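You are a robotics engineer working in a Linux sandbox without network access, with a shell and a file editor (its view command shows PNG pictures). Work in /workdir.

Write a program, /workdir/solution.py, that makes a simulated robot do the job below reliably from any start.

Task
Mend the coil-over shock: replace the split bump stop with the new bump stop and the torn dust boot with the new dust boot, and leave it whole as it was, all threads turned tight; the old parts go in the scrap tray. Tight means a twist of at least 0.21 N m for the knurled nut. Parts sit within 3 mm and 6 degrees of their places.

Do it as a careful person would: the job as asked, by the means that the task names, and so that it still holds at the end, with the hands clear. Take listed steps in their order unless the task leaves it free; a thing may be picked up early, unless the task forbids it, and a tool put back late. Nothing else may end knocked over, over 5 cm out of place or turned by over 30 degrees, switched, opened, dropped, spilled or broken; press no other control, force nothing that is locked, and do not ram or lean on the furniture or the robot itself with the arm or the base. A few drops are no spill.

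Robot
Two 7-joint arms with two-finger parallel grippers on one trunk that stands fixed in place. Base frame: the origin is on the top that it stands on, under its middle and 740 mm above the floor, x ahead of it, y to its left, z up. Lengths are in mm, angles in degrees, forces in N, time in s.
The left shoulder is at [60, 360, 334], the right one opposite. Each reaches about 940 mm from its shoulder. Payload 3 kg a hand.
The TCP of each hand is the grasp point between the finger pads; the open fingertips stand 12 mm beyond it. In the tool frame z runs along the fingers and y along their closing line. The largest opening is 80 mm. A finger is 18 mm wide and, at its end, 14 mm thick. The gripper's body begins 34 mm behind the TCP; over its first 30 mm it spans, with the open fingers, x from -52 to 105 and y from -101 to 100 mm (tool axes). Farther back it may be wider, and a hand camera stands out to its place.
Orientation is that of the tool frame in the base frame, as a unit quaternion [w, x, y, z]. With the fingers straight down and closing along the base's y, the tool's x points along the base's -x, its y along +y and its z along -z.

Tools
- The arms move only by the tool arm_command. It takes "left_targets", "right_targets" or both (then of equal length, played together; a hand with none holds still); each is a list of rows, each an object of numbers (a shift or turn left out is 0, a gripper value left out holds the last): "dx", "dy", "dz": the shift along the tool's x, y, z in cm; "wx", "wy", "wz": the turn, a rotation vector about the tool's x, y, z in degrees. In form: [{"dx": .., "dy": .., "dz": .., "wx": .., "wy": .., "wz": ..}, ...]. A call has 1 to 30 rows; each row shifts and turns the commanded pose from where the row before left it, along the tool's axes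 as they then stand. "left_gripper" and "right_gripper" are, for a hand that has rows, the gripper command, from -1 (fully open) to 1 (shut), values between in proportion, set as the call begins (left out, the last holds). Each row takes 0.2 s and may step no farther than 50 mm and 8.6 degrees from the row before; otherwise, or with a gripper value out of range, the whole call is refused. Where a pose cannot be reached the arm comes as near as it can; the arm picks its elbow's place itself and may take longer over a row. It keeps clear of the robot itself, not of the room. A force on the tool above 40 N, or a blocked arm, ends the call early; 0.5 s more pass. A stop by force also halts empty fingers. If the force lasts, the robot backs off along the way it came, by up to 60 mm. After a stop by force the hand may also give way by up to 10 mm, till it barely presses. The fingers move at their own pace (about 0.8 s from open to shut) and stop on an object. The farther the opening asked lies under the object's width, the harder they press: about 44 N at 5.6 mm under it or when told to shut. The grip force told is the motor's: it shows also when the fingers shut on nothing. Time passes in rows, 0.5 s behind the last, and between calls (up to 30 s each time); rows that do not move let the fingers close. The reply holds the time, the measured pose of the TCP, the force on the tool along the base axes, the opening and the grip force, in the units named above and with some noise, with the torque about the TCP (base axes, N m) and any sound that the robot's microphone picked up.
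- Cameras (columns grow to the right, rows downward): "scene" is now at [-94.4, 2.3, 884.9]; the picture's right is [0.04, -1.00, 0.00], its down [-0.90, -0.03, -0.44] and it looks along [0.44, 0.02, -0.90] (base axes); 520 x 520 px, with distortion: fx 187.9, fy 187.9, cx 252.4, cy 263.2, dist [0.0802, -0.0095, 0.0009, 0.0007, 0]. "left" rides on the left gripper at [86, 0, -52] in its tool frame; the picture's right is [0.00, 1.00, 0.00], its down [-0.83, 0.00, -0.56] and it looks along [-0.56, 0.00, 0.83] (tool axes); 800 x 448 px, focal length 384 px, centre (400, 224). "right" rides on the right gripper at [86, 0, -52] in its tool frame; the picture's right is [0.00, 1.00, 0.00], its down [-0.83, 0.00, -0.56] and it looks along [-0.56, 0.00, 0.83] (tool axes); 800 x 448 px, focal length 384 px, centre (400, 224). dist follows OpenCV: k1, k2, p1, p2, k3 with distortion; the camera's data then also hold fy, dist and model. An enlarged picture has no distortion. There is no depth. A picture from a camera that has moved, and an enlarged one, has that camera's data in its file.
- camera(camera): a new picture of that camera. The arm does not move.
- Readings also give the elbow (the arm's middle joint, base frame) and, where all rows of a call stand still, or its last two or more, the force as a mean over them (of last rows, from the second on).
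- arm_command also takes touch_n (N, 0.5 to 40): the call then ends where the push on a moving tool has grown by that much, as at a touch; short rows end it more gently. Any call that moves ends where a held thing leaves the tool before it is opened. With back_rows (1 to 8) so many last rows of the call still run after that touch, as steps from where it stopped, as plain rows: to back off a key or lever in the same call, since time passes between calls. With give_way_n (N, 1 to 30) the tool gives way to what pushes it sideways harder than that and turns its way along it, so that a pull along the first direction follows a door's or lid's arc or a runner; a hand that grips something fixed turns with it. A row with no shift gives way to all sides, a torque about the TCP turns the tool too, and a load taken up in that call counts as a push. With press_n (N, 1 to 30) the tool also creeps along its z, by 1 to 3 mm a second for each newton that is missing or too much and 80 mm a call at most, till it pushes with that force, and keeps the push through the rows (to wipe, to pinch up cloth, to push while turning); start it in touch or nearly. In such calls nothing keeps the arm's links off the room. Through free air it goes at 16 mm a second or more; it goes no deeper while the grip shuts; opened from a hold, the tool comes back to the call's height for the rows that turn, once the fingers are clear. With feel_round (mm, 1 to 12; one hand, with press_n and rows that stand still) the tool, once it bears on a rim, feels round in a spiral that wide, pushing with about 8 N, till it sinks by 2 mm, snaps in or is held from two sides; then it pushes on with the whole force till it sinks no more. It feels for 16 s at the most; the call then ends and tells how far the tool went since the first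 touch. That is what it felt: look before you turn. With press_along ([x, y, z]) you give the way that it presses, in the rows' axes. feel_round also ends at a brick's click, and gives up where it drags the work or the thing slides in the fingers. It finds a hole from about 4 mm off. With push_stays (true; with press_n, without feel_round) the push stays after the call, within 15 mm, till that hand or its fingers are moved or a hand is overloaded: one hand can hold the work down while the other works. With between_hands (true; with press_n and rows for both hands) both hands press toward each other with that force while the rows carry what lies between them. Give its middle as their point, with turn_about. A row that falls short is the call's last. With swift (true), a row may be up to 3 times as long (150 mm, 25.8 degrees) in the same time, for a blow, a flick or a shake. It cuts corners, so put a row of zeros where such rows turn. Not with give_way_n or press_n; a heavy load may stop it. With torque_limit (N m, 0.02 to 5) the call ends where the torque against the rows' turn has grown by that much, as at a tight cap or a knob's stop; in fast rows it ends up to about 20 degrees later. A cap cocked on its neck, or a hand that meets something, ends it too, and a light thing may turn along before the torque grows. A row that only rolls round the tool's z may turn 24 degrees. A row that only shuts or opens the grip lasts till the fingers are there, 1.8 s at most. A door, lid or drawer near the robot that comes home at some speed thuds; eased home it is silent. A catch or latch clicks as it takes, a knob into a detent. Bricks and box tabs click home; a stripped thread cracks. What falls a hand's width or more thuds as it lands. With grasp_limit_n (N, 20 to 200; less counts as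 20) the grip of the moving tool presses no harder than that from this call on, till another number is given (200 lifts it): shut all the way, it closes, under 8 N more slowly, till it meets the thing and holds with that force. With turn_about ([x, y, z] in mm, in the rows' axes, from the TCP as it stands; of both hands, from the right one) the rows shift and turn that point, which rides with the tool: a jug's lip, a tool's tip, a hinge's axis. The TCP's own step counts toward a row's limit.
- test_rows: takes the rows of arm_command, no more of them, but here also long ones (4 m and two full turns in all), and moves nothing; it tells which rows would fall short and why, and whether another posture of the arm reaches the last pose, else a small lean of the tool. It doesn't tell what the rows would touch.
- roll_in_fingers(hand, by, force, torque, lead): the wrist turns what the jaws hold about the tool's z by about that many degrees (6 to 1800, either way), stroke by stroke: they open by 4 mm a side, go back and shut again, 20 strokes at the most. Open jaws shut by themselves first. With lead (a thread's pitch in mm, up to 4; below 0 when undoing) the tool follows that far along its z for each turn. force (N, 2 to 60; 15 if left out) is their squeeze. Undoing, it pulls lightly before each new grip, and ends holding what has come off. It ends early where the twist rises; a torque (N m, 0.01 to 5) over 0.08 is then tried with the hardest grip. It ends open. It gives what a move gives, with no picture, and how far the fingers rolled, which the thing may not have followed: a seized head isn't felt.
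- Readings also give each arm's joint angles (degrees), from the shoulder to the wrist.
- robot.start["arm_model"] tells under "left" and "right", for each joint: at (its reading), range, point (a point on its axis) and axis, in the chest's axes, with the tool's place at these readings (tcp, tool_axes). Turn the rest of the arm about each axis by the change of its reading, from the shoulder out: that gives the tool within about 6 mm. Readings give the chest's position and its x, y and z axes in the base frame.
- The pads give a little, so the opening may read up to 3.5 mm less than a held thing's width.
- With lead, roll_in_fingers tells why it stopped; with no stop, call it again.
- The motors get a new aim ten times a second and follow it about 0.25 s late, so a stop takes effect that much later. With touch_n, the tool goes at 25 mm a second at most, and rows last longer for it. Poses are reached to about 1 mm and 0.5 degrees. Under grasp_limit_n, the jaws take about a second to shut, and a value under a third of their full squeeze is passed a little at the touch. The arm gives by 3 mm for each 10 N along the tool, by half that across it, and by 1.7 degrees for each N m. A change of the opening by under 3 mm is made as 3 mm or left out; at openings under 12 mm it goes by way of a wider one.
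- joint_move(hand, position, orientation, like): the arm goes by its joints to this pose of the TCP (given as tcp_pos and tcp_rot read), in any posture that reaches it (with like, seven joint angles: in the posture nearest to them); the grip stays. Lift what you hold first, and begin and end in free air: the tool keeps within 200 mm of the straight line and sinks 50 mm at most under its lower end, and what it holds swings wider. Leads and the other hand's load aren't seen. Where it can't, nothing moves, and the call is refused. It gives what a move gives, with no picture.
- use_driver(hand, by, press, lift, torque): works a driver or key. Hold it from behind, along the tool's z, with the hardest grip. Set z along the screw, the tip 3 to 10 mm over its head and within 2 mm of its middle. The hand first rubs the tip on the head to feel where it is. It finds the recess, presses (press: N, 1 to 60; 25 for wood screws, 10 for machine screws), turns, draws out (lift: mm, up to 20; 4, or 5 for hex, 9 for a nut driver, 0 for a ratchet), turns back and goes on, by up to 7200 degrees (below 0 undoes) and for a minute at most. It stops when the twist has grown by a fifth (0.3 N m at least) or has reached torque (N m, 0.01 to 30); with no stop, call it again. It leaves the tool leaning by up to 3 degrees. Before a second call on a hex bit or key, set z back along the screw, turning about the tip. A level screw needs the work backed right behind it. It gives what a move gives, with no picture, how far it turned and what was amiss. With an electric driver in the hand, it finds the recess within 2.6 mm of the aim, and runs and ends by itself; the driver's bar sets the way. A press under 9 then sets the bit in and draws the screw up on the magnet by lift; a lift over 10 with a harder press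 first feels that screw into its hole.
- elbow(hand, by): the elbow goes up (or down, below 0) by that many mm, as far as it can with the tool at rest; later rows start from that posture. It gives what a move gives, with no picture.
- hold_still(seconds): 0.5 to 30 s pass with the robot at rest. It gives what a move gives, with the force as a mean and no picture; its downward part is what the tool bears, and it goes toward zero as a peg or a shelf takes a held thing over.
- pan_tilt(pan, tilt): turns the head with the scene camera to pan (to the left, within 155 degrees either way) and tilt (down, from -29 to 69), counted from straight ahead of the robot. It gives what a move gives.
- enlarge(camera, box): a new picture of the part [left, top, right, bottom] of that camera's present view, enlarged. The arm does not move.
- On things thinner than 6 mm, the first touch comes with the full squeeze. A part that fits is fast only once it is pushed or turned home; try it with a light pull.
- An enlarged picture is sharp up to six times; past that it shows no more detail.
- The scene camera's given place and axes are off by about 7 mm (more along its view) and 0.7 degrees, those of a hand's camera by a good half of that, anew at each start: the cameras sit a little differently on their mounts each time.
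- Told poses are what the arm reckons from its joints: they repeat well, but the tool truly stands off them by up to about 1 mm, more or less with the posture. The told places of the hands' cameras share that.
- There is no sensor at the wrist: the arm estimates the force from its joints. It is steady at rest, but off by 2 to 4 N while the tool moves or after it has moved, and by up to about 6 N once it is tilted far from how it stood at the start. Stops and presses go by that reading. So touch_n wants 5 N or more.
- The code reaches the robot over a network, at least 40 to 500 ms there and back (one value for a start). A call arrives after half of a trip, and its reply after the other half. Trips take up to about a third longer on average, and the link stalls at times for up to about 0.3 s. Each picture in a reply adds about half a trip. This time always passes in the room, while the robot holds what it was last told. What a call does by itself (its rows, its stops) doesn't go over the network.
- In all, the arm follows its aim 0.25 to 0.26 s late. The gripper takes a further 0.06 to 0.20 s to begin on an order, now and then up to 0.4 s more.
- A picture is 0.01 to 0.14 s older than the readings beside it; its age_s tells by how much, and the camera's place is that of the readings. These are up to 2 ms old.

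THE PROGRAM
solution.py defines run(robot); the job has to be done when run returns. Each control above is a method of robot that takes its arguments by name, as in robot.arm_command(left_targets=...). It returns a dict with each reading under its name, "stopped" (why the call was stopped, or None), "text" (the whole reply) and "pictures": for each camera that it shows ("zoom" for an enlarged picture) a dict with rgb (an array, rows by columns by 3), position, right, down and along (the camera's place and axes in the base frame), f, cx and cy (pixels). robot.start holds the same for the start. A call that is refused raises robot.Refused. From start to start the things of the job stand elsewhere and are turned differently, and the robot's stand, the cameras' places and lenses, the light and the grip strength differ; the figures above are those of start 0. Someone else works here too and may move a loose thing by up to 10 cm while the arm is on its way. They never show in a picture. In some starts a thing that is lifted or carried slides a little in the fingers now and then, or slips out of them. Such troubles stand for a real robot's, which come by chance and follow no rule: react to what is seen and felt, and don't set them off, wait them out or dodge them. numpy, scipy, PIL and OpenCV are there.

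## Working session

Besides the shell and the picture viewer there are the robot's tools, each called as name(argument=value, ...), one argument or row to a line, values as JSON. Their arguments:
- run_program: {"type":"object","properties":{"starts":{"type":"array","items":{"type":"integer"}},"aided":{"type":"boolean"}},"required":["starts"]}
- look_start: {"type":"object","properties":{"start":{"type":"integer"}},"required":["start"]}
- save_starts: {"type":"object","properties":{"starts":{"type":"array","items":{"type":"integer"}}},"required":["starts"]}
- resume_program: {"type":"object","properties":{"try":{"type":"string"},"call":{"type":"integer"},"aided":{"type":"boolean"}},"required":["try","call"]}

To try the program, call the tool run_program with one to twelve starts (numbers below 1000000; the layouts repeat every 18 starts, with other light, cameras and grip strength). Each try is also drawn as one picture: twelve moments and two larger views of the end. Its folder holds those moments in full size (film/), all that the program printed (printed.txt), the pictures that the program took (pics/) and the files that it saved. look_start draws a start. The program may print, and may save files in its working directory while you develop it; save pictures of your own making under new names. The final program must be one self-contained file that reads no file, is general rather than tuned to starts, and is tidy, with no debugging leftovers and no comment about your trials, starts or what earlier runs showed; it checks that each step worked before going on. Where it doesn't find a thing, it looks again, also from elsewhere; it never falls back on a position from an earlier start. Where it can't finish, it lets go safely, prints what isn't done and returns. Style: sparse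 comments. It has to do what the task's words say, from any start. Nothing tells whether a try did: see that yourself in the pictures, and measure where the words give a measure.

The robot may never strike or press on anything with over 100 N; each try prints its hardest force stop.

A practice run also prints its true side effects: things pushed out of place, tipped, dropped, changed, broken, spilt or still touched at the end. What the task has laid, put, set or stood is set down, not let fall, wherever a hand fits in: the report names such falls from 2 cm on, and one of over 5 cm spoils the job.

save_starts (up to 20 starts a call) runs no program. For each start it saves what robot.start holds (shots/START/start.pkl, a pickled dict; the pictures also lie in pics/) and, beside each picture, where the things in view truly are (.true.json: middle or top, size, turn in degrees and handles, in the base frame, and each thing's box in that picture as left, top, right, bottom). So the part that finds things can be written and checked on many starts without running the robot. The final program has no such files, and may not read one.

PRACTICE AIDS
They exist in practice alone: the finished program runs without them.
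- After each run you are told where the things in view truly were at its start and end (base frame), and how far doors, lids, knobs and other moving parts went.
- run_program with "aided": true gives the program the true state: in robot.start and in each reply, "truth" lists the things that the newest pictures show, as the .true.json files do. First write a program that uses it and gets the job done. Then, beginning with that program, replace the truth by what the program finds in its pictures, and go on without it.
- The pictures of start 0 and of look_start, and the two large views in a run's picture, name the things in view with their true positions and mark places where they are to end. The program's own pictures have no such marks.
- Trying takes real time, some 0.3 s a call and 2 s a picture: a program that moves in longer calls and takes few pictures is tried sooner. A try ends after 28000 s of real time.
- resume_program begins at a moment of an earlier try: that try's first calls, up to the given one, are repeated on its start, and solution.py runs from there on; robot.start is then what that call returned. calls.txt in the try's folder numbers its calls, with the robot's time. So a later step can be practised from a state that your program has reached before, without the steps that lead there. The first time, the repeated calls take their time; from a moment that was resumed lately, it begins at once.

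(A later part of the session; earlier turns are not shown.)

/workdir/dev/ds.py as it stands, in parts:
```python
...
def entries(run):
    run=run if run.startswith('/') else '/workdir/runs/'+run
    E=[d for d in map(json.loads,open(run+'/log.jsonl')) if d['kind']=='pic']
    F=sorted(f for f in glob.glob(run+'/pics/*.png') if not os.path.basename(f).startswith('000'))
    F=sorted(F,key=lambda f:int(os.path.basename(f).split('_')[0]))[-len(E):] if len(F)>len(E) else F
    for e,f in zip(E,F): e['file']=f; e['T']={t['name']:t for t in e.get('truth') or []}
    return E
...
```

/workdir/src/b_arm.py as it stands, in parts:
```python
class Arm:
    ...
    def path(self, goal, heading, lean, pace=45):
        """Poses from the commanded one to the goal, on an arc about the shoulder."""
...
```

```bash
cd /workdir; cat dev/job0.py
```

```text
class Job:
    def __init__(self, robot):
        self.robot = robot
        self.left, self.right = self.arms = Arm(robot, "left"), Arm(robot, "right")
        self.eyes = Eyes(robot)
        self.stack = [OLD_STOP, OLD_BOOT, SPRING, CAP, NUT]
        self.loose, self.set_down_at = {}, {}
        self.arm = self.left
        self.held = self.hold = None

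    def blocks(self, without=(), tray=True):
        found = [Block(self.axis, 14, half=(45, 60)), Block(self.axis, 64, radius=33), Block(self.axis, 112, radius=17),
                 Block(self.axis, ROD_TIP, radius=6), self.leaflet]
        found += [Block(self.axis, p.seat + p.height, radius=p.radius) for p in self.stack if p not in without]
        found += [Block(pose.foot[:2], pose.foot[2] + p.height, radius=p.radius) for p, pose in self.loose.items() if p not in without]
        if tray:
            return found + [self.tray]
        rot = turn(UP * self.tray.yaw)[:2, :2]
        for offset, half in (((84, 0), (2, 75)), ((0, 74), (85, 2))):
            found += [replace(self.tray, centre=self.tray.centre + s * rot @ offset, half=half) for s in (-1, 1)]
        return found

    def other(self, arm):
        return self.right if arm is self.left else self.left

    def load(self):
        if self.held is None: return None
        return np.array([self.hold.foot + s * self.held.height * self.hold.axis for s in np.linspace(0, 1, 5)])

    def park(self, arm):
        goal = at(arm.shoulder + [290, arm.sign * 170], 440)
        if length(goal - arm.tcp) > 20:
            arm.move(at(arm.aim, max(arm.aim[2], 330)))
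            arm.move(goal, bearing(goal[:2] - arm.shoulder) - arm.sign * 45, 0)

    def use(self, arm):
        if arm is not self.arm:
            self.park(self.arm)
            self.arm = arm
        if not arm.calibrated:
            self.calibrate(arm)

    def calibrate(self, arm):
        headings = arm.headings(self.axis)
        for wish, lean, back, aside, z in ((22, 40, 10, 110, 310), (25, 0, 0, 0, 235), (14, 0, 0, 0, 235), (3, 0, 0, 0, 235), (10, 40, -45, -70, 270)):
            tcps = at(self.axis, z) + turn(np.outer(headings, UP)) @ [back, aside, 0]
            room = clearance(arm, tcps, headings, lean, 80, self.blocks())
            i = np.argmax(np.minimum(room, 30) - np.abs(np.arange(len(room)) - wish))
            self.travel(tcps[i], headings[i], lean)
            self.eyes.shot(arm, 'calib')
        arm.calibrated = True

    def room(self, arm, tcps, headings, lean, opening, blocks, rise=200):
        tcps = np.broadcast_to(tcps, (len(headings), 3))
        high = np.c_[tcps[:, :2], np.maximum(tcps[:, 2], 300)]
        return np.minimum(clearance(arm, tcps, headings, lean, opening, blocks), clearance(arm, high, headings, lean, opening, []))

    def best(self, tcp, leans, opening, blocks, arms=None, enough=30):
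        options = []
        for arm in arms or self.arms:
            headings = arm.headings(tcp, 5)
            for lean in leans:
                room = self.room(arm, tcp, headings, lean, opening, blocks)
                score = np.minimum(room, enough) - np.abs(headings - arm.heading) / 40 - 6 * (not arm.calibrated)
                i = np.argmax(score)
                options.append((score[i], room[i], arm, headings[i], lean))
        return max(options, key=lambda option: option[0])[1:]

    def travel(self, goal, heading, lean):
        arm, load = self.arm, self.load()
        below = 12 if load is None else -(load @ attitude(0, arm.lean).T)[:, 2].min()
        margin = 0 if load is None else self.held.radius
        start = arm.aim.copy()
        for height in np.arange(max(ROD_TIP + 22 + below, min(start[2], goal[2])), 480, 20):
            arm.aim = at(start, max(height, start[2]))
            tcps, headings, leans = arm.path(at(goal, max(height, goal[2])), heading, lean, 25)
            arm.aim = start
            room = clearance(arm, tcps, headings, leans, arm.width, self.blocks(), load).min()
            if room > 15: break
        else:
            print('NO PATH', room, goal, heading, lean); height = 330
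        if height > start[2] + 2: arm.move(at(start, height))
        for z in (max(height, goal[2]), goal[2]):
            if arm.move(at(goal, z), heading, lean): print('TRAVEL STOP')
            if z == goal[2]: break
        if length(arm.tcp - goal) > 3: print('FELL SHORT', arm.tcp, goal, arm.joints)

    def grasp(self, part):
        arm = self.arm
        if part.force:
            arm.grip(0, grasp_limit_n=part.force)
        else:
            arm.grip(41.5, grasp_limit_n=20); arm.rest(0.5)
        print('  grip', part.name, arm.width, arm.squeeze, arm.force, 'at', arm.tcp)
        self.held = part
        self.see_held('gripped')

    def see_held(self, tag):
        arm, part = self.arm, self.held
        self.eyes.shot(arm, tag + ':' + part.name)
        pose = self.eyes.pose(part)
        if pose is None or length(pose.foot + UP * part.grip - arm.tcp) > 30:
            print('  LOST', part.name, self.eyes.T.get(part.name)); self.held = None
            raise Retry
        self.hold = pose.moved(arm.tool.T, -arm.tool.T @ arm.tcp)
        print('  held', tag, np.round(pose.foot + UP * part.grip - arm.tcp, 1), 'tilt', self.eyes.cur[part.name]['tilt'], 'w', arm.width)

    def tcp_for(self, foot, heading):
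        return foot - attitude(heading, self.arm.lean) @ self.hold.foot

    def release(self):
        arm, part = self.arm, self.held
        arm.grip(min(80, part.width + 18)); self.held = None

    def unscrew(self):
        arm = self.arm
        ends = arm.headings(self.axis)[[0, -1]]
        low, high = ends.min(), ends.max()
        z = NUT.seat + NUT.grip
        arm.grip(44)
        self.travel(at(self.axis, z + 30), low, 0)
        arm.move(at(self.axis, z), touch_n=10)
        for stroke in range(12):
            self.eyes.shot(arm, 'stroke')
            arm.move(at(self.axis, z))
            arm.grip(0, grasp_limit_n=200 if stroke == 0 else NUT.force)
            rise = PITCH * (high - low) / 360
            arm.roll(high - low, rise); z += rise
            before = arm.tcp[2]
            arm.move(at(self.axis, z + 3), pace=1.6)
            print('  stroke', stroke, arm.tcp, 'rise', round(arm.tcp[2] - before, 1), arm.force, arm.width, self.eyes.T[NUT.name]['centre'])
            if arm.tcp[2] - before > 2.0 and stroke > 3:
                self.held = NUT; self.see_held('off'); return
            arm.aim = at(self.axis, z + 3)
            arm.move(at(self.axis, z))
            arm.grip(40)
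            arm.roll(low - high)
        raise Halt('nut')

    def take_off(self, part):
        self.use(self.left); arm = self.arm
        if part is NUT:
            self.unscrew()
        else:
            tcp = at(self.axis, part.seat + part.grip)
            opening = min(80, part.width + 20)
            room, _, heading, lean = self.best(tcp, [part.lean], opening, [self.leaflet] + self.blocks()[5 + len(self.stack):], [arm])
            arm.grip(opening)
            self.travel(at(tcp, 215), heading, lean)
            self.eyes.shot(arm, 'onshock:' + part.name)
            arm.move(at(tcp, tcp[2] + 20))
            arm.move(tcp, touch_n=8)
            self.grasp(part)
        self.stack.remove(part)
        self.set_down_at[part] = [arm.heading, None]
        if part is SPRING:
            arm.move(tcp + UP * 7, touch_n=12)
            for dx, dy in ((2, 0), (-2, 0), (0, 2), (0, -2), (0, 0)):
                arm.move(tcp + [dx, dy, 7])
            arm.move(tcp + UP * 45, touch_n=12)
            self.see_held('half')
        arm.move(at(self.axis, ROD_TIP + 12 + part.grip + (6 if part is NUT else 0)), touch_n=12)
        self.see_held('lifted')
        if part is SPRING: print('  boot now', self.eyes.cur.get(OLD_BOOT.name))

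    def lower(self, foot, tag):
        arm = self.arm
        self.see_held('over ' + tag)
        goal = self.tcp_for(foot, arm.heading)
        arm.move(goal + UP * 22)
        self.see_held('near ' + tag)
        goal = self.tcp_for(foot, arm.heading)
        arm.move(goal - UP * 6, touch_n=6)
        print('  touched at', np.round(arm.tcp - goal, 1), arm.force)
        part = self.held
        self.release()
        self.loose[part] = Pose(foot, UP)
        arm.move(at(arm.aim, foot[2] + part.height + 45))
        self.eyes.shot(arm, 'placed:' + part.name)
        print('  placed', self.eyes.cur.get(part.name))

    def set_aside(self, part):
        arm = self.arm
        blocks = self.blocks()
        spots = np.array([[x, y, 0] for x in range(150, int(self.axis[0]) + 221, 15) for y in range(int(self.axis[1]) - 400, int(self.axis[1]) + 400, 15)], float)
        free = np.min([b.distance(spots) for b in blocks + ROBOT_BLOCKS], 0) - part.radius
        for other, pose in self.loose.items():
            if other in (OLD_BOOT, OLD_STOP): continue
            tcp = pose.foot + UP * other.grip
            _, who, heading, lean = self.best(tcp, [other.lean], 66, self.blocks(without=[other]))
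            points = tcp + hand_points(66) @ attitude(heading, lean).T
            points = points[points[:, 2] < part.height + 20]
            if len(points): free = np.minimum(free, length(spots[:, None, :2] - points[:, :2]).min(1) - part.radius + 50)
        reach = length(spots[:, :2] - arm.shoulder)
        score = np.minimum(free, 80) - length(spots[:, :2] - self.axis) / 12 - 1000 * ((reach < 300) | (reach > 700))
        for spot in spots[np.argsort(-score)[:200:2]]:
            room, _, heading, lean = self.best(spot + UP * part.grip, [arm.lean], 80, blocks, [arm])
            if room > 25 and (part not in (NEW_STOP, NEW_BOOT) or self.best(spot + UP * part.grip, [part.lean], 66, blocks)[0] > 25): break
        print('  aside', spot, heading, room)
        self.travel(at(spot, 130 + part.grip), heading, lean)
        self.lower(spot, 'table')
        self.set_down_at.setdefault(part, [None, None])[1] = heading

    def scrap(self, part):
        arm = self.arm
        self.eyes.shot(arm, 'tray')
        t = self.eyes.T['w scrap']; self.tray = replace(self.tray, centre=np.array(t['top'][:2]), yaw=t['yaw'])
        rot = turn(UP * self.tray.yaw)
        blocks = self.blocks(tray=False)
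        options = []
        offsets = [(x, y) for x in (-42, 42) for y in (-32, 32)] if part is OLD_BOOT else [(x, y) for x in (-45, -22, 0, 22, 45) for y in (-35, -17, 0, 17, 35)]
        for offset in offsets:
            foot = at(self.tray.centre, 4) + rot @ at(offset, 0)
            if any(length(foot[:2] - p.foot[:2]) < 60 for p in self.loose.values()): continue
            for lean in ([arm.lean] if part is OLD_BOOT else [arm.lean, arm.lean - 12]):
                room, _, heading, _ = self.best(foot + UP * part.grip, [lean], part.width + 18, blocks, [arm])
                score = min(room, 8) - (arm.lean - lean) / 6 + (length(foot[:2] - self.axis) / 100 if part is OLD_BOOT else 0)
                options.append((score, room, foot, heading, lean))
        _, room, foot, heading, lean = max(options, key=lambda o: o[0])
        print('  scrap', foot, heading, lean, room)
        self.travel(at(foot, 130 + part.grip), heading, lean)
        self.lower(foot, 'tray')

    def pick_up(self, part):
        for attempt in range(4):
            pose = self.loose[part]
            tcp = pose.foot + UP * part.grip
            opening = min(80, part.width + 22)
            blocks = self.blocks(without=[part])
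            room, arm, heading, lean = self.best(tcp, [part.lean], opening, blocks)
            if part in (CAP, SPRING) and self.room(self.left, tcp, np.array([self.set_down_at[part][1]]), 0, opening, blocks)[0] > 10:
                arm, heading = self.left, self.set_down_at[part][1]
            if room < 9:
                room, arm, heading, lean = self.best(tcp, [30, 15, 0, -15], opening, blocks)
            print('  pick', part.name, arm.side, heading, lean, room)
            self.use(arm)
            arm.grip(opening)
            self.travel(at(tcp, 225), heading, lean)
            self.eyes.shot(arm, 'high:' + part.name)
            seen = self.eyes.pose(part)
            if seen is not None and length(seen.foot - pose.foot) > 6:
                print('  MOVED', seen.foot - pose.foot); self.loose[part] = seen; continue
            arm.move(at(tcp, part.height + 40))
            self.eyes.shot(arm, 'hover:' + part.name)
            seen = self.eyes.pose(part)
            if seen is not None and length(seen.foot - pose.foot) > 6:
                print('  MOVED late', seen.foot - pose.foot); self.loose[part] = seen; continue
            tcp = at(seen.foot, part.grip)
            arm.move(at(tcp, part.height + 20))
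            arm.move(tcp, touch_n=8)
            self.grasp(part)
            del self.loose[part]
            arm.move(tcp + UP * 25, pace=10)
            self.see_held('lifted')
            if lean != part.lean:
                self.set_aside(part); continue
            return
        raise Halt('pick')

    def put_on(self, part):
        arm = self.arm
        seat = at(self.axis, part.seat)
        if part in (CAP, SPRING):
            heading = self.set_down_at[part][0] + arm.heading - self.set_down_at[part][1]
        elif part is NUT:
            heading = arm.headings(self.axis)[[0, -1]].max()
        else:
            heading = self.best(seat + UP * part.grip, [arm.lean], 66, [self.leaflet] + self.blocks()[5 + len(self.stack):], [arm])[2]
        self.travel(self.tcp_for(at(self.axis, ROD_TIP + 25), heading), heading, arm.lean)
        self.see_held('over rod')
        arm.move(self.tcp_for(at(self.axis, ROD_TIP + 5), heading))
        self.see_held('at rod')
        arm.move(self.tcp_for(at(self.axis, ROD_TIP + 4), heading))
        if part is NUT:
            return self.screw()
        goal = self.tcp_for(seat, heading)
        for attempt in range(5):
            stopped = arm.move(goal - UP * 5, touch_n=7)
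            print('  down', np.round(arm.tcp - goal, 1), arm.force)
            if 'left the tool' in stopped: continue
            if arm.tcp[2] - goal[2] < 3.5: break
            self.eyes.shot(arm, 'caught:' + part.name)
            if part.force:
                arm.command([{'dx': 0}] * 5, press_n=10, feel_round=2, press_along=[float(v) for v in arm.tool.T @ -UP]); arm.adopt(1)
                print('  felt', np.round(arm.tcp - goal, 1), arm.force)
                goal = at(arm.tcp, goal[2])
                if arm.tcp[2] - goal[2] < 3.5: break
        self.eyes.shot(arm, 'seated:' + part.name)
        self.release()
        arm.move(at(arm.aim, 225))
        self.eyes.shot(arm, 'on:' + part.name)
        self.stack.append(part)
        print('  on', self.eyes.cur.get(part.name))

    def screw(self):
        arm = self.arm
        ends = arm.headings(self.axis)[[0, -1]]
        low, high = ends.min(), ends.max()
        arm.move(self.tcp_for(at(self.axis, 183), arm.heading), touch_n=6)
        print('  nut touch', arm.tcp, arm.force)
        arm.roll(low - high, pace=20, press_n=4); arm.adopt(1)
        print('  started', arm.tcp, arm.force)
        z = arm.tcp[2] + 0.5
        for stroke in range(12):
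            arm.grip(40); self.held = None
            arm.move(at(self.axis, z))
            arm.roll(high - arm.heading)
            self.eyes.shot(arm, 'screw')
            arm.move(at(self.axis, z))
            arm.grip(0, grasp_limit_n=20)
            stopped = arm.roll(low - high, -PITCH * (high - low) / 360, pace=20, torque_limit=0.3)
            z = max(arm.aim[2], 192.5)
            print('  stroke', stroke, arm.tcp, round(arm.heading), arm.twist, arm.force, self.eyes.T[NUT.name]['centre'])
            if stopped or stroke >= 8:
                arm.grip(40); arm.adopt(1); arm.roll(min(high - arm.heading, 90) + 1); arm.move(at(self.axis, z))
                arm.grip(0, grasp_limit_n=200)
                twists = []
                for step in range(16):
                    arm.roll(-3); twists.append(arm.twist)
                    if len(twists) > 3 and np.mean(twists[-4:]) > 0.4: break
                print('  twists', twists)
                if np.mean(twists[-4:]) > 0.28: break
        arm.grip(50)
        arm.move(at(self.axis, 235))
        self.eyes.shot(arm, 'on:' + NUT.name)
        self.stack.append(NUT)

    def carry_out(self):
        for arm in self.arms: self.park(arm)
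        self.eyes.overview()
        T = self.eyes.T
        if NEW_STOP.name not in T or NEW_BOOT.name not in T:
            for arm in self.arms:
                self.arm = arm; arm.move(at([330, arm.sign * -60 - 200 * (arm.sign < 0)], 420), 0 if arm.sign > 0 else -90, 30); self.eyes.shot(arm, 'search'); self.park(arm)
            self.arm = self.left; self.eyes.cur = T
        self.axis = np.array(T[NUT.name]['centre'][:2])
        self.leaflet = Block(np.array(T['leaflet']['centre'][:2]), 265, half=(97, 210), yaw=T['leaflet']['yaw'] + 90, slope=0.51)
        self.tray = Block(np.array(T['w scrap']['top'][:2]), 35, half=(85, 75), yaw=T['w scrap']['yaw'])
        for part in NEW_STOP, NEW_BOOT:
            self.loose[part] = self.eyes.pose(part)
        for part in NUT, CAP, SPRING, OLD_BOOT, OLD_STOP:
            print(f'== off {part.name} t={self.robot.t} call={_calls[0]}')
            self.take_off(part)
            (self.scrap if part in (OLD_BOOT, OLD_STOP) else self.set_aside)(part)
        self.park(self.arm); self.eyes.overview()
        for part in NEW_STOP, NEW_BOOT, SPRING, CAP, NUT:
            print(f'== on {part.name} t={self.robot.t} call={_calls[0]}')
            self.pick_up(part)
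            self.put_on(part)
        self.park(self.arm); self.eyes.overview()


def run(robot):
    np.set_printoptions(suppress=True, precision=1)
    t0 = time.time()
    job = Job(Spy(robot))
    try:
        job.carry_out()
    except Retry:
        print('RETRY', job.arm.tcp, job.arm.width)
        job.arm.rest(1.0); job.arm.grip(80); job.arm.move(at(job.arm.aim, max(300, job.arm.aim[2]))); job.eyes.shot(job.arm, 'lost')
        job.park(job.arm); job.eyes.overview()
        print(job.eyes.cur)
    print('real', time.time() - t0, 'sim', job.robot.t)
```

```bash
cd /workdir; cat dev/harness.py dev/aided_eyes.py dev/ds.py dev/v0.py dev/fake.py
```

```text
import json as _json, time as _time
_calls=[0]
def LOG(d):
    d['call']=_calls[0]
    open('log.jsonl','a').write(_json.dumps(d,default=lambda o:np.asarray(o).tolist())+'\n')
class Spy:
    def __init__(s,robot):
        s._r=robot; s.start=robot.start; s.Refused=robot.Refused; s.T={}; s.t=0
    def __getattr__(s,name):
        f=getattr(s._r,name)
        def g(**k):
            t0=_time.time(); r=f(**k); _calls[0]+=1; s.t=r.get('t',s.t)
            d=dict(kind='call',name=name,t=r.get('t'),real=round(_time.time()-t0,2),args={a:(b if 'targets' not in a else len(b)) for a,b in k.items()},stopped=r.get('stopped'),truth=r.get('truth'))
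            for h in('left','right'):
                for key in('_tcp_pos','_tcp_rot','_contact_force','_moment','_width','_gripper_force','_joint angles'): d[h+key]=r.get(h+key)
            extra=[l for l in r['text'].split('\n') if not l.startswith(('left','right','chest','head','t:'))]
            d['text']=extra
            LOG(d)
            if r.get('stopped'): print(f'   [{_calls[0]}] stop:',r['stopped'][:90])
            for l in extra:
                if 'sound' in l or 'heard' in l: print(f'   [{_calls[0]}]',l[:200])
            return r
        return g
import json, time
class Eyes:
    """Aided stand-in: takes the pictures, answers with the truth."""
    def __init__(self, robot):
        self.robot=robot; self.T={}; self.upd(robot.start)
    def upd(self,r):
        self.cur={t['name']:t for t in r.get('truth',[])}; self.T.update(self.cur)
    def shot(self,arm,tag,zoom=None):
        r=self.robot.camera(camera=arm.side); self.upd(r)
        LOG(dict(kind='pic',tag=tag,side=arm.side,tcp=arm.tcp,tool=arm.tool,width=arm.width,heading=float(arm.heading),lean=float(arm.lean),truth=r.get('truth')))
        return r['pictures'][arm.side]
    def overview(self):
        pic=self.robot.start['pictures']['scene']
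        P=np.array([[x,y,z] for x,z in((70,0),(700,270)) for y in(-600,540)])-pic['position']
        uv=np.c_[P@pic['right'],P@pic['down']]/(P@pic['along'])[:,None]*pic['f']+[pic['cx'],pic['cy']]
        c=(uv.min(0)+uv.max(0))/2; h=np.ptp(uv,axis=0).max()/2
        r=self.robot.enlarge(camera='scene',box=[int(v) for v in np.clip(np.r_[c-h,c+h],0,520)]); self.upd(r)
        LOG(dict(kind='pic',tag='overview',side='scene',truth=r.get('truth')))
    def pose(self,part):
        t=self.cur.get(part.name)
        if t is None: return None
        if t['tilt']>20: print('   TILTED',t)
        return Pose(np.array(t['centre'])-UP*part.height/2,UP)
import json,glob,sys,os,numpy as np,cv2
def load(f):
    d={k:(np.array(v) if isinstance(v,list) else v) for k,v in json.load(open(f[:-4]+'.json')).items()}
    d['rgb']=cv2.imread(f)[:,:,::-1].copy(); d['file']=f; return d
def entries(run):
    run=run if run.startswith('/') else '/workdir/runs/'+run
    E=[d for d in map(json.loads,open(run+'/log.jsonl')) if d['kind']=='pic']
    F=sorted(f for f in glob.glob(run+'/pics/*.png') if not os.path.basename(f).startswith('000'))
    F=sorted(F,key=lambda f:int(os.path.basename(f).split('_')[0]))[-len(E):] if len(F)>len(E) else F
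    for e,f in zip(E,F): e['file']=f; e['T']={t['name']:t for t in e.get('truth') or []}
    return E
if __name__=='__main__':
    # ds.py cols scale tagpattern runs...
    import re
    cols,sc,pat=int(sys.argv[1]),float(sys.argv[2]),sys.argv[3]
    S=[e for r in sys.argv[4:] for e in entries(r) if re.search(pat,e['tag'])]
    ims=[cv2.resize(cv2.imread(e['file']),None,fx=sc,fy=sc,interpolation=cv2.INTER_AREA if sc<1 else cv2.INTER_CUBIC) for e in S]
    H=max(i.shape[0] for i in ims);W=max(i.shape[1] for i in ims)
    M=np.zeros((-(-len(ims)//cols)*H,cols*W,3),np.uint8)
    for k,(i,e) in enumerate(zip(ims,S)):
        r,c=divmod(k,cols); M[r*H:r*H+i.shape[0],c*W:c*W+i.shape[1]]=i
        cv2.putText(M,e['file'].split('/')[-3][-7:]+' '+str(e['call'])+' '+e['tag'],(c*W+3,r*H+12),0,0.4,(0,255,0),1)
    cv2.imwrite('/tmp/m.png',M); print(len(S))
import numpy as np, cv2, json, glob
from scipy.spatial.transform import Rotation as Rot
from scipy.optimize import least_squares
def load(f):
    d={k:(np.array(v) if isinstance(v,list) else v) for k,v in json.load(open(f[:-4]+'.json')).items()}
    d['rgb']=cv2.imread(f)[:,:,::-1].copy(); d['file']=f; return d
def cam(pic,c):
    R=np.c_[pic['right'],pic['down'],pic['along']]
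    return pic['position']+R@c[:3], R@Rot.from_rotvec(np.radians(c[3:6])).as_matrix()
def proj(pic,c,P):
    p,R=cam(pic,c); d=(np.asarray(P,float)-p)@R
    return d[...,:2]/d[...,2:]*pic['f']+[pic['cx'],pic['cy']]
def ray(pic,c,uv):
    p,R=cam(pic,c); uv=np.asarray(uv,float)
    d=np.concatenate([(uv-[pic['cx'],pic['cy']])/pic['f'],np.ones(uv.shape[:-1]+(1,))],-1)@R.T
    return p,d
def onz(pic,c,uv,z):
    p,d=ray(pic,c,uv); return p+d*((z-p[2])/d[...,2:])
def bolts(pic):
    im=cv2.GaussianBlur(pic['rgb'].astype(np.float32),(0,0),0.7)+8
    blue=im[...,2]/im[...,0]
    m=(blue>1.6).astype(np.uint8)
    cs,hi=cv2.findContours(m,cv2.RETR_CCOMP,cv2.CHAIN_APPROX_NONE)
    out=[]
    for c,h in zip(cs,hi[0] if hi is not None else []):
        if h[3]<0: continue
        A=cv2.contourArea(c)
        if A<30: continue
        M=cv2.moments(c); uv=np.array([M['m10'],M['m01']])/M['m00']
        if A/(np.pi*cv2.minEnclosingCircle(c)[1]**2)<0.6: continue
        out.append((uv,A))
    return out
"""Kinematic stand-in for dry runs of the logic."""
import pickle,json,glob,sys,os,copy,numpy as np,runpy
from scipy.spatial.transform import Rotation as Rot
class Fake:
    class Refused(Exception): pass
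    def __init__(s,n,G):
        s.start=pickle.load(open(f'/workdir/shots/{n}/start.pkl','rb')); s.T={}
        for f in glob.glob(f'/workdir/shots/{n}/pics/*.true.json'):
            for t in json.load(open(f))['things']: s.T[t['name']]=t
        ax=s.T['knurled nut']['centre']
        s.T['split bump stop']=dict(name='split bump stop',centre=[ax[0],ax[1],125],size=[32,32,26],tilt=0,yaw=0)
        s.T.setdefault('new bump stop',dict(name='new bump stop',centre=[200,-470,13],size=[32,32,26],tilt=0,yaw=0))
        s.start['truth']=list(s.T.values()); s.r={k:v for k,v in s.start.items() if k not in('pictures',)}
        s.p={h:np.array(s.start[h+'_tcp_pos']) for h in('left','right')}
        s.R={h:Rot.from_quat(np.roll(s.start[h+'_tcp_rot'],-1)).as_matrix() for h in s.p}
        s.held={}; s.t=0; s.arms={h:G['Arm'](s,h) for h in s.p}; s.G=G; s.head={h:0. for h in s.p}
        s.T.setdefault('torn dust boot',dict(name='torn dust boot',centre=[ax[0],ax[1],106],size=[58,58,87],tilt=0,yaw=0))
    def reply(s):
        r=dict(s.r); r['t']=round(s.t,1); r['truth']=copy.deepcopy(list(s.T.values())); r['text']=''; r['stopped']=None
        for h in s.p:
            r[h+'_tcp_pos']=s.p[h].round(1).tolist(); r[h+'_tcp_rot']=np.roll(Rot.from_matrix(s.R[h]).as_quat(),1).tolist()
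            r[h+'_moment']=[0,0,0.45]
        r['pictures']=s.start['pictures']
        return r
    def arm_command(s,**k):
        for h in s.p:
            rows=k.get(h+'_targets')
            if not rows: continue
            assert len(rows)<=30
            g=k.get(h+'_gripper')
            if g is not None:
                w=40*(1-g); s.r[h+'_width']=w
                if h in s.held and w>s.held[h][2]+3:
                    t=s.T[s.held[h][0]]; del s.held[h]
                    if t['centre'][2]-t['size'][2]/2<0: t['centre'][2]=t['size'][2]/2
                if h not in s.held:
                    for n,t in s.T.items():
                        if 'centre' in t and n not in('leaflet','scrap tray'):
                            top=np.array(t['centre'])+[0,0,t['size'][2]/2]; wd=43 if 'boot' in n else t['size'][0]
                            d=s.p[h]-top
                            if np.hypot(*d[:2])<5 and (-4<d[2]<9 if 'boot' not in n and 'stop' not in n else -17<d[2]<-4) and w<wd:
                                s.held[h]=(n,np.array(t['centre'])-s.p[h],wd); s.r[h+'_width']=wd; break
            for row in rows:
                d=np.array([row.get(a,0) for a in('dx','dy','dz')])*10; w=np.array([row.get(a,0) for a in('wx','wy','wz')])
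                assert np.linalg.norm(d)<=50.01,(d,row)
                assert np.linalg.norm(w)<=8.6 or (not w[:2].any() and abs(w[2])<=24),w
                s.p[h]=s.p[h]+s.R[h]@d; s.R[h]=s.R[h]@Rot.from_rotvec(np.radians(w)).as_matrix(); s.t+=max(0.2,np.linalg.norm(d)/25 if 'touch_n' in k else 0)
                hd=np.degrees(np.arctan2(-s.R[h][0,1],s.R[h][1,1])); s.head[h]+=(hd-s.head[h]+180)%360-180
            lean=np.degrees(np.arctan2(s.R[h][2,0],-s.R[h][2,2]))
            q,sp=s.arms[h].inverse(s.p[h][None],np.array([s.head[h]]),lean)
            if sp[0]<0: print('   UNREACHABLE',h,s.p[h],s.head[h],lean)
            s.r[h+'_joint angles']=q[0].tolist(); s.t+=0.6
            if h in s.held: s.T[s.held[h][0]]['centre']=(s.p[h]+s.held[h][1]).round(1).tolist()
        return s.reply()
    def camera(s,**k): s.t+=0.3; return s.reply()
    def enlarge(s,**k): s.t+=0.3; return s.reply()
    def hold_still(s,seconds): s.t+=seconds; return s.reply()
if __name__=='__main__':
    os.chdir('/tmp'); G=runpy.run_path(sys.argv[1])
    for n in sys.argv[2:]:
        print('#########',n); G['run'](Fake(int(n),G))
```

```bash
cd /workdir; python3 - <<'E'
import sys; sys.path.insert(0,'dev')
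from ds import *
E=entries('025_start8')
from collections import Counter
print(len(E))
for e in E: print(e['call'],e['tag'],e.get('side'),np.round(e.get('tcp',[0])),round(e.get('heading',0)),round(e.get('lean',0)))
print(json.dumps(E[0]['truth'],indent=0)[:3000].replace('\n',' '))
E
python3 dev/ds.py 4 0.9 overview 025_start8 025_start11 025_start16 025_start5
```

```text
103
5 overview scene [0] 0 0
7 calib left [382.  96. 309.] -23 40
9 calib left [330.   0. 235.] 7 0
11 calib left [330.  -0. 235.] -103 0
13 calib left [330.  -0. 235.] -213 0
15 calib left [324.  83. 270.] -143 40
20 stroke left [330.  -0. 193.] -243 0
28 stroke left [330.  -0. 195.] -243 0
36 stroke left [330.   1. 196.] -243 0
44 stroke left [330.  -0. 198.] -243 0
52 stroke left [330.   0. 198.] -243 0
60 stroke left [330.  -1. 199.] -243 0
68 stroke left [330.  -0. 201.] -243 0
76 stroke left [330.   0. 202.] -243 0
81 off:knurled nut left [330.  -0. 206.] 47 0
83 lifted:knurled nut left [330.   0. 222.] 47 0
87 over table:knurled nut left [180.   5. 143.] -141 0
89 near table:knurled nut left [180.   5.  36.] -141 0
93 placed:knurled nut left [180.   5.  62.] -141 0
98 onshock:spring top cap left [330.  -0. 215.] -143 0
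102 gripped:spring top cap left [330.  -0. 176.] -143 0
104 lifted:spring top cap left [330.   1. 221.] -143 0
108 over table:spring top cap left [ 196. -131.  149.] -145 0
110 near table:spring top cap left [ 196. -131.   40.] -145 0
114 placed:spring top cap left [ 195. -130.   67.] -145 0
119 onshock:coil spring left [330.  -0. 215.] -143 0
123 gripped:coil spring left [330.  -0. 162.] -143 0
131 half:coil spring left [330.   0. 207.] -143 0
133 lifted:coil spring left [330.   0. 299.] -143 0
137 over table:coil spring left [541. 230. 228.] -125 0
139 near table:coil spring left [540. 229. 118.] -125 0
143 placed:coil spring left [540. 229. 144.] -125 0
148 onshock:torn dust boot left [331.  -0. 215.] -123 43
152 gripped:torn dust boot left [330.   0. 135.] -123 43
154 lifted:torn dust boot left [330.   1. 275.] -123 43
155 tray left [330.   1. 275.] -123 43
159 over tray:torn dust boot left [344. 354. 202.] -61 43
161 near tray:torn dust boot left [344. 353.  99.] -61 43
165 placed:torn dust boot left [344. 354. 136.] -61 43
170 onshock:split bump stop left [330.  -0. 214.] -63 42
174 gripped:split bump stop left [330.   0. 128.] -63 42
176 lifted:split bump stop left [330.   0. 219.] -63 42
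177 tray left [330.   0. 219.] -63 42
181 over tray:split bump stop left [402. 314. 148.] -28 30
183 near tray:split bump stop left [401. 314.  42.] -28 30
187 placed:split bump stop left [401. 315.  75.] -28 30
190 overview scene [0] 0 0
193 high:new bump stop left [ 428. -296.  222.] -146 42
195 hover:new bump stop left [ 424. -297.   65.] -146 42
199 gripped:new bump stop left [ 426. -296.   19.] -146 42
201 lifted:new bump stop left [ 427. -296.   45.] -146 42
204 over rod:new bump stop left [331.   0. 234.] -148 42
206 at rod:new bump stop left [331.   0. 214.] -148 42
209 caught:new bump stop left [330.   0. 172.] -148 42
211 seated:new bump stop left [330.   1. 130.] -148 42
214 on:new bump stop left [329.   4. 222.] -148 42
217 high:new dust boot left [ 376. -146.  224.] -148 43
219 hover:new dust boot left [ 376. -147.  127.] -148 43
224 gripped:new dust boot left [ 376. -146.   73.] -148 43
226 lifted:new dust boot left [ 376. -146.   98.] -148 43
229 over rod:new dust boot left [330.   1. 288.] -148 43
231 at rod:new dust boot left [330.   1. 268.] -148 43
235 seated:new dust boot left [330.   1. 131.] -148 43
238 on:new dust boot left [330.   1. 225.] -148 43
241 high:coil spring left [540. 230. 225.] -125 0
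243 hover:coil spring left [540. 230. 137.] -125 0
247 high:coil spring left [509. 167. 225.] -83 0
249 hover:coil spring left [509. 167. 138.] -83 0
253 gripped:coil spring left [509. 168.  97.] -83 0
255 lifted:coil spring left [509. 167. 122.] -83 0
258 over rod:coil spring left [330.   1. 312.] -101 0
260 at rod:coil spring left [330.   1. 292.] -101 0
263 seated:coil spring left [331.   0. 162.] -101 0
266 on:coil spring left [330.   2. 225.] -101 0
269 high:spring top cap left [ 194. -130.  226.] -145 0
271 hover:spring top cap left [ 195. -130.   62.] -145 0
275 gripped:spring top cap left [ 195. -130.   18.] -145 0
277 lifted:spring top cap left [ 195. -131.   44.] -145 0
280 over rod:spring top cap left [330.  -1. 233.] -143 0
282 at rod:spring top cap left [331.   0. 214.] -143 0
285 caught:spring top cap left [330.  -1. 205.] -143 0
287 seated:spring top cap left [329.  -0. 174.] -143 0
290 on:spring top cap left [328.  -2. 223.] -143 0
293 high:knurled nut left [180.   6. 224.] -141 0
295 hover:knurled nut left [180.   6.  56.] -141 0
299 gripped:knurled nut left [180.   6.  14.] -141 0
301 lifted:knurled nut left [180.   5.  39.] -141 0
304 over rod:knurled nut left [330.   0. 228.] 47 0
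306 at rod:knurled nut left [330.   0. 209.] 47 0
313 screw left [331.   1. 200.] 47 0
320 screw left [330.   0. 199.] 47 0
327 screw left [330.  -0. 198.] 47 0
334 screw left [330.   0. 197.] 47 0
341 screw left [330.  -0. 195.] 47 0
348 screw left [330.   0. 194.] 47 0
355 screw left [330.   1. 192.] 47 0
382 screw left [330.   0. 193.] 47 0
409 screw left [330.   0. 193.] 47 0
436 screw left [330.   0. 192.] 47 0
463 screw left [330.   0. 192.] 47 0
490 screw left [331.   0. 193.] 47 0
516 on:knurled nut left [329.   0. 236.] -200 0
519 overview scene [0] 0 0
[ { "name": "new bump stop", "centre": [ 426.0, -296.0, 13.0 ], "size": [ 32.0, 32.0, 26.0 ], "yaw": -108.0, "tilt": 0, "foot_top_z": [ 0.0, 26.0 ] }, { "name": "new dust boot", "centre": [ 376.0, -146.0, 44.0 ], "size": [ 58.0, 58.0, 87.0 ], "yaw": 48.0, "tilt": 0, "foot_top_z": [ 0.0, 87.0 ] }, { "name": "coil spring", "centre": [ 330.0, 0.0, 114.0 ], "size": [ 58.0, 58.0, 98.0 ], "yaw": -90.0, "tilt": 0, "foot_top_z": [ 65.0, 163.0 ] }, { "name": "spring top cap", "centre": [ 330.0, 0.0, 169.0 ], "size": [ 58.0, 58.0, 21.0 ], "yaw": -90.0, "tilt": 0, "foot_top_z": [ 158.0, 179.0 ] }, { "name": "knurled nut", "centre": [ 330.0, 0.0, 188.0 ], "size": [ 30.0, 30.0, 16.0 ], "yaw": -90.0, "tilt": 0, "foot_top_z": [ 180.0, 196.0 ] }, { "name": "torn dust boot", "centre": [ 330.0, 0.0, 106.0 ], "size": [ 58.0, 58.0, 87.0 ], "yaw": -90.0, "tilt": 0, "foot_top_z": [ 62.0, 149.0 ] }, { "name": "w scrap", "top": [ 362.0, 304.0, 4.0 ], "size": [ 164.0, 144.0 ], "yaw": -108.0 } ]
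11
```

View /tmp/m.png

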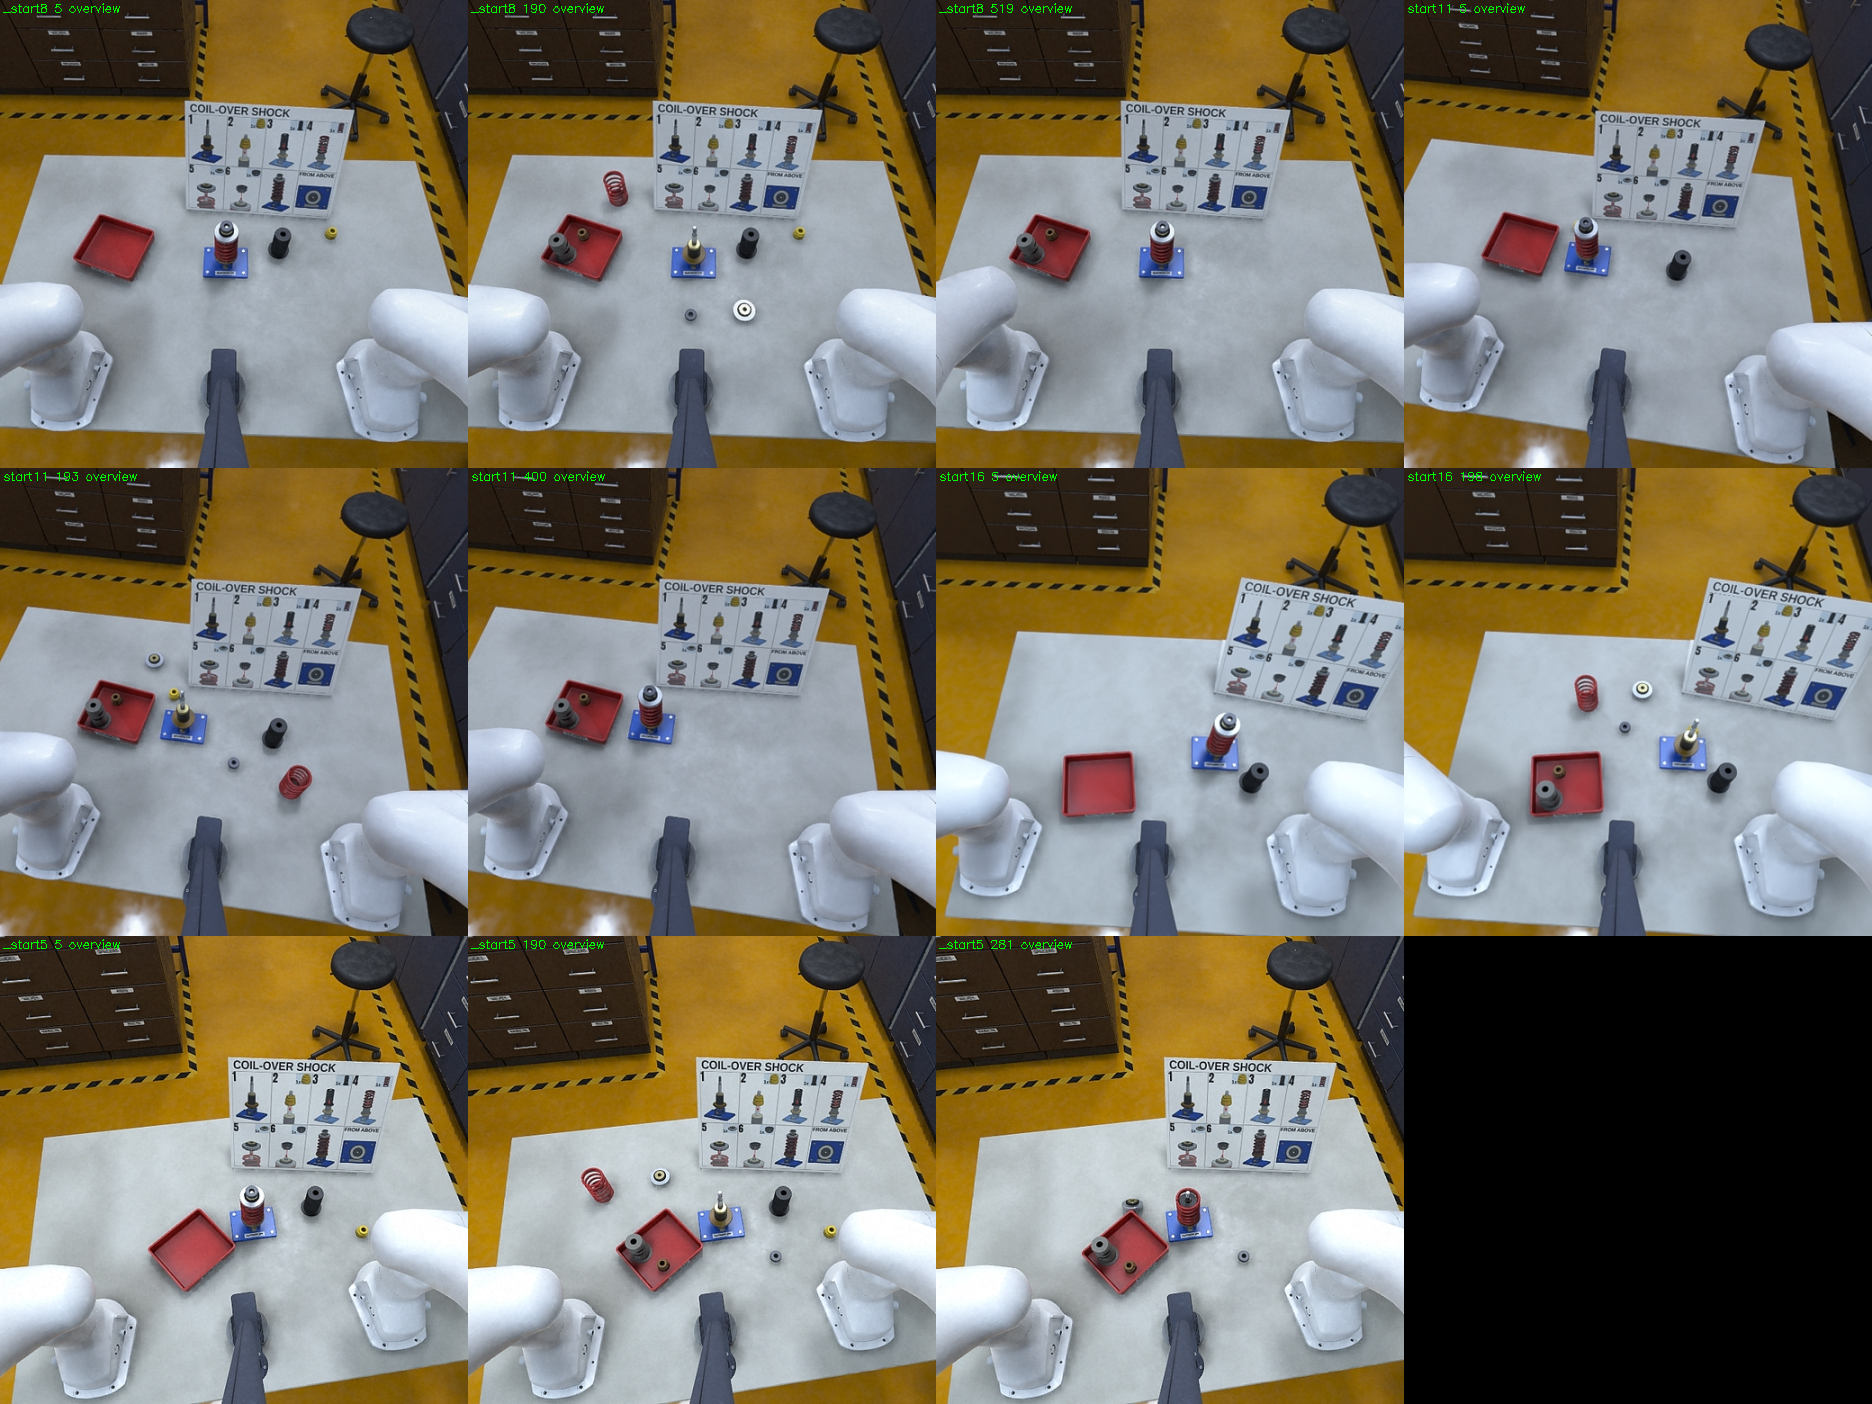

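```bash
cd /workdir; python3 dev/ds.py 3 0.8 'calib|^stroke' 025_start8; cp /tmp/m.png /tmp/m1.png; python3 dev/ds.py 4 0.6 'nut|cap' 025_start8; cp /tmp/m.png /tmp/m2.png
```

```text
13
27
```

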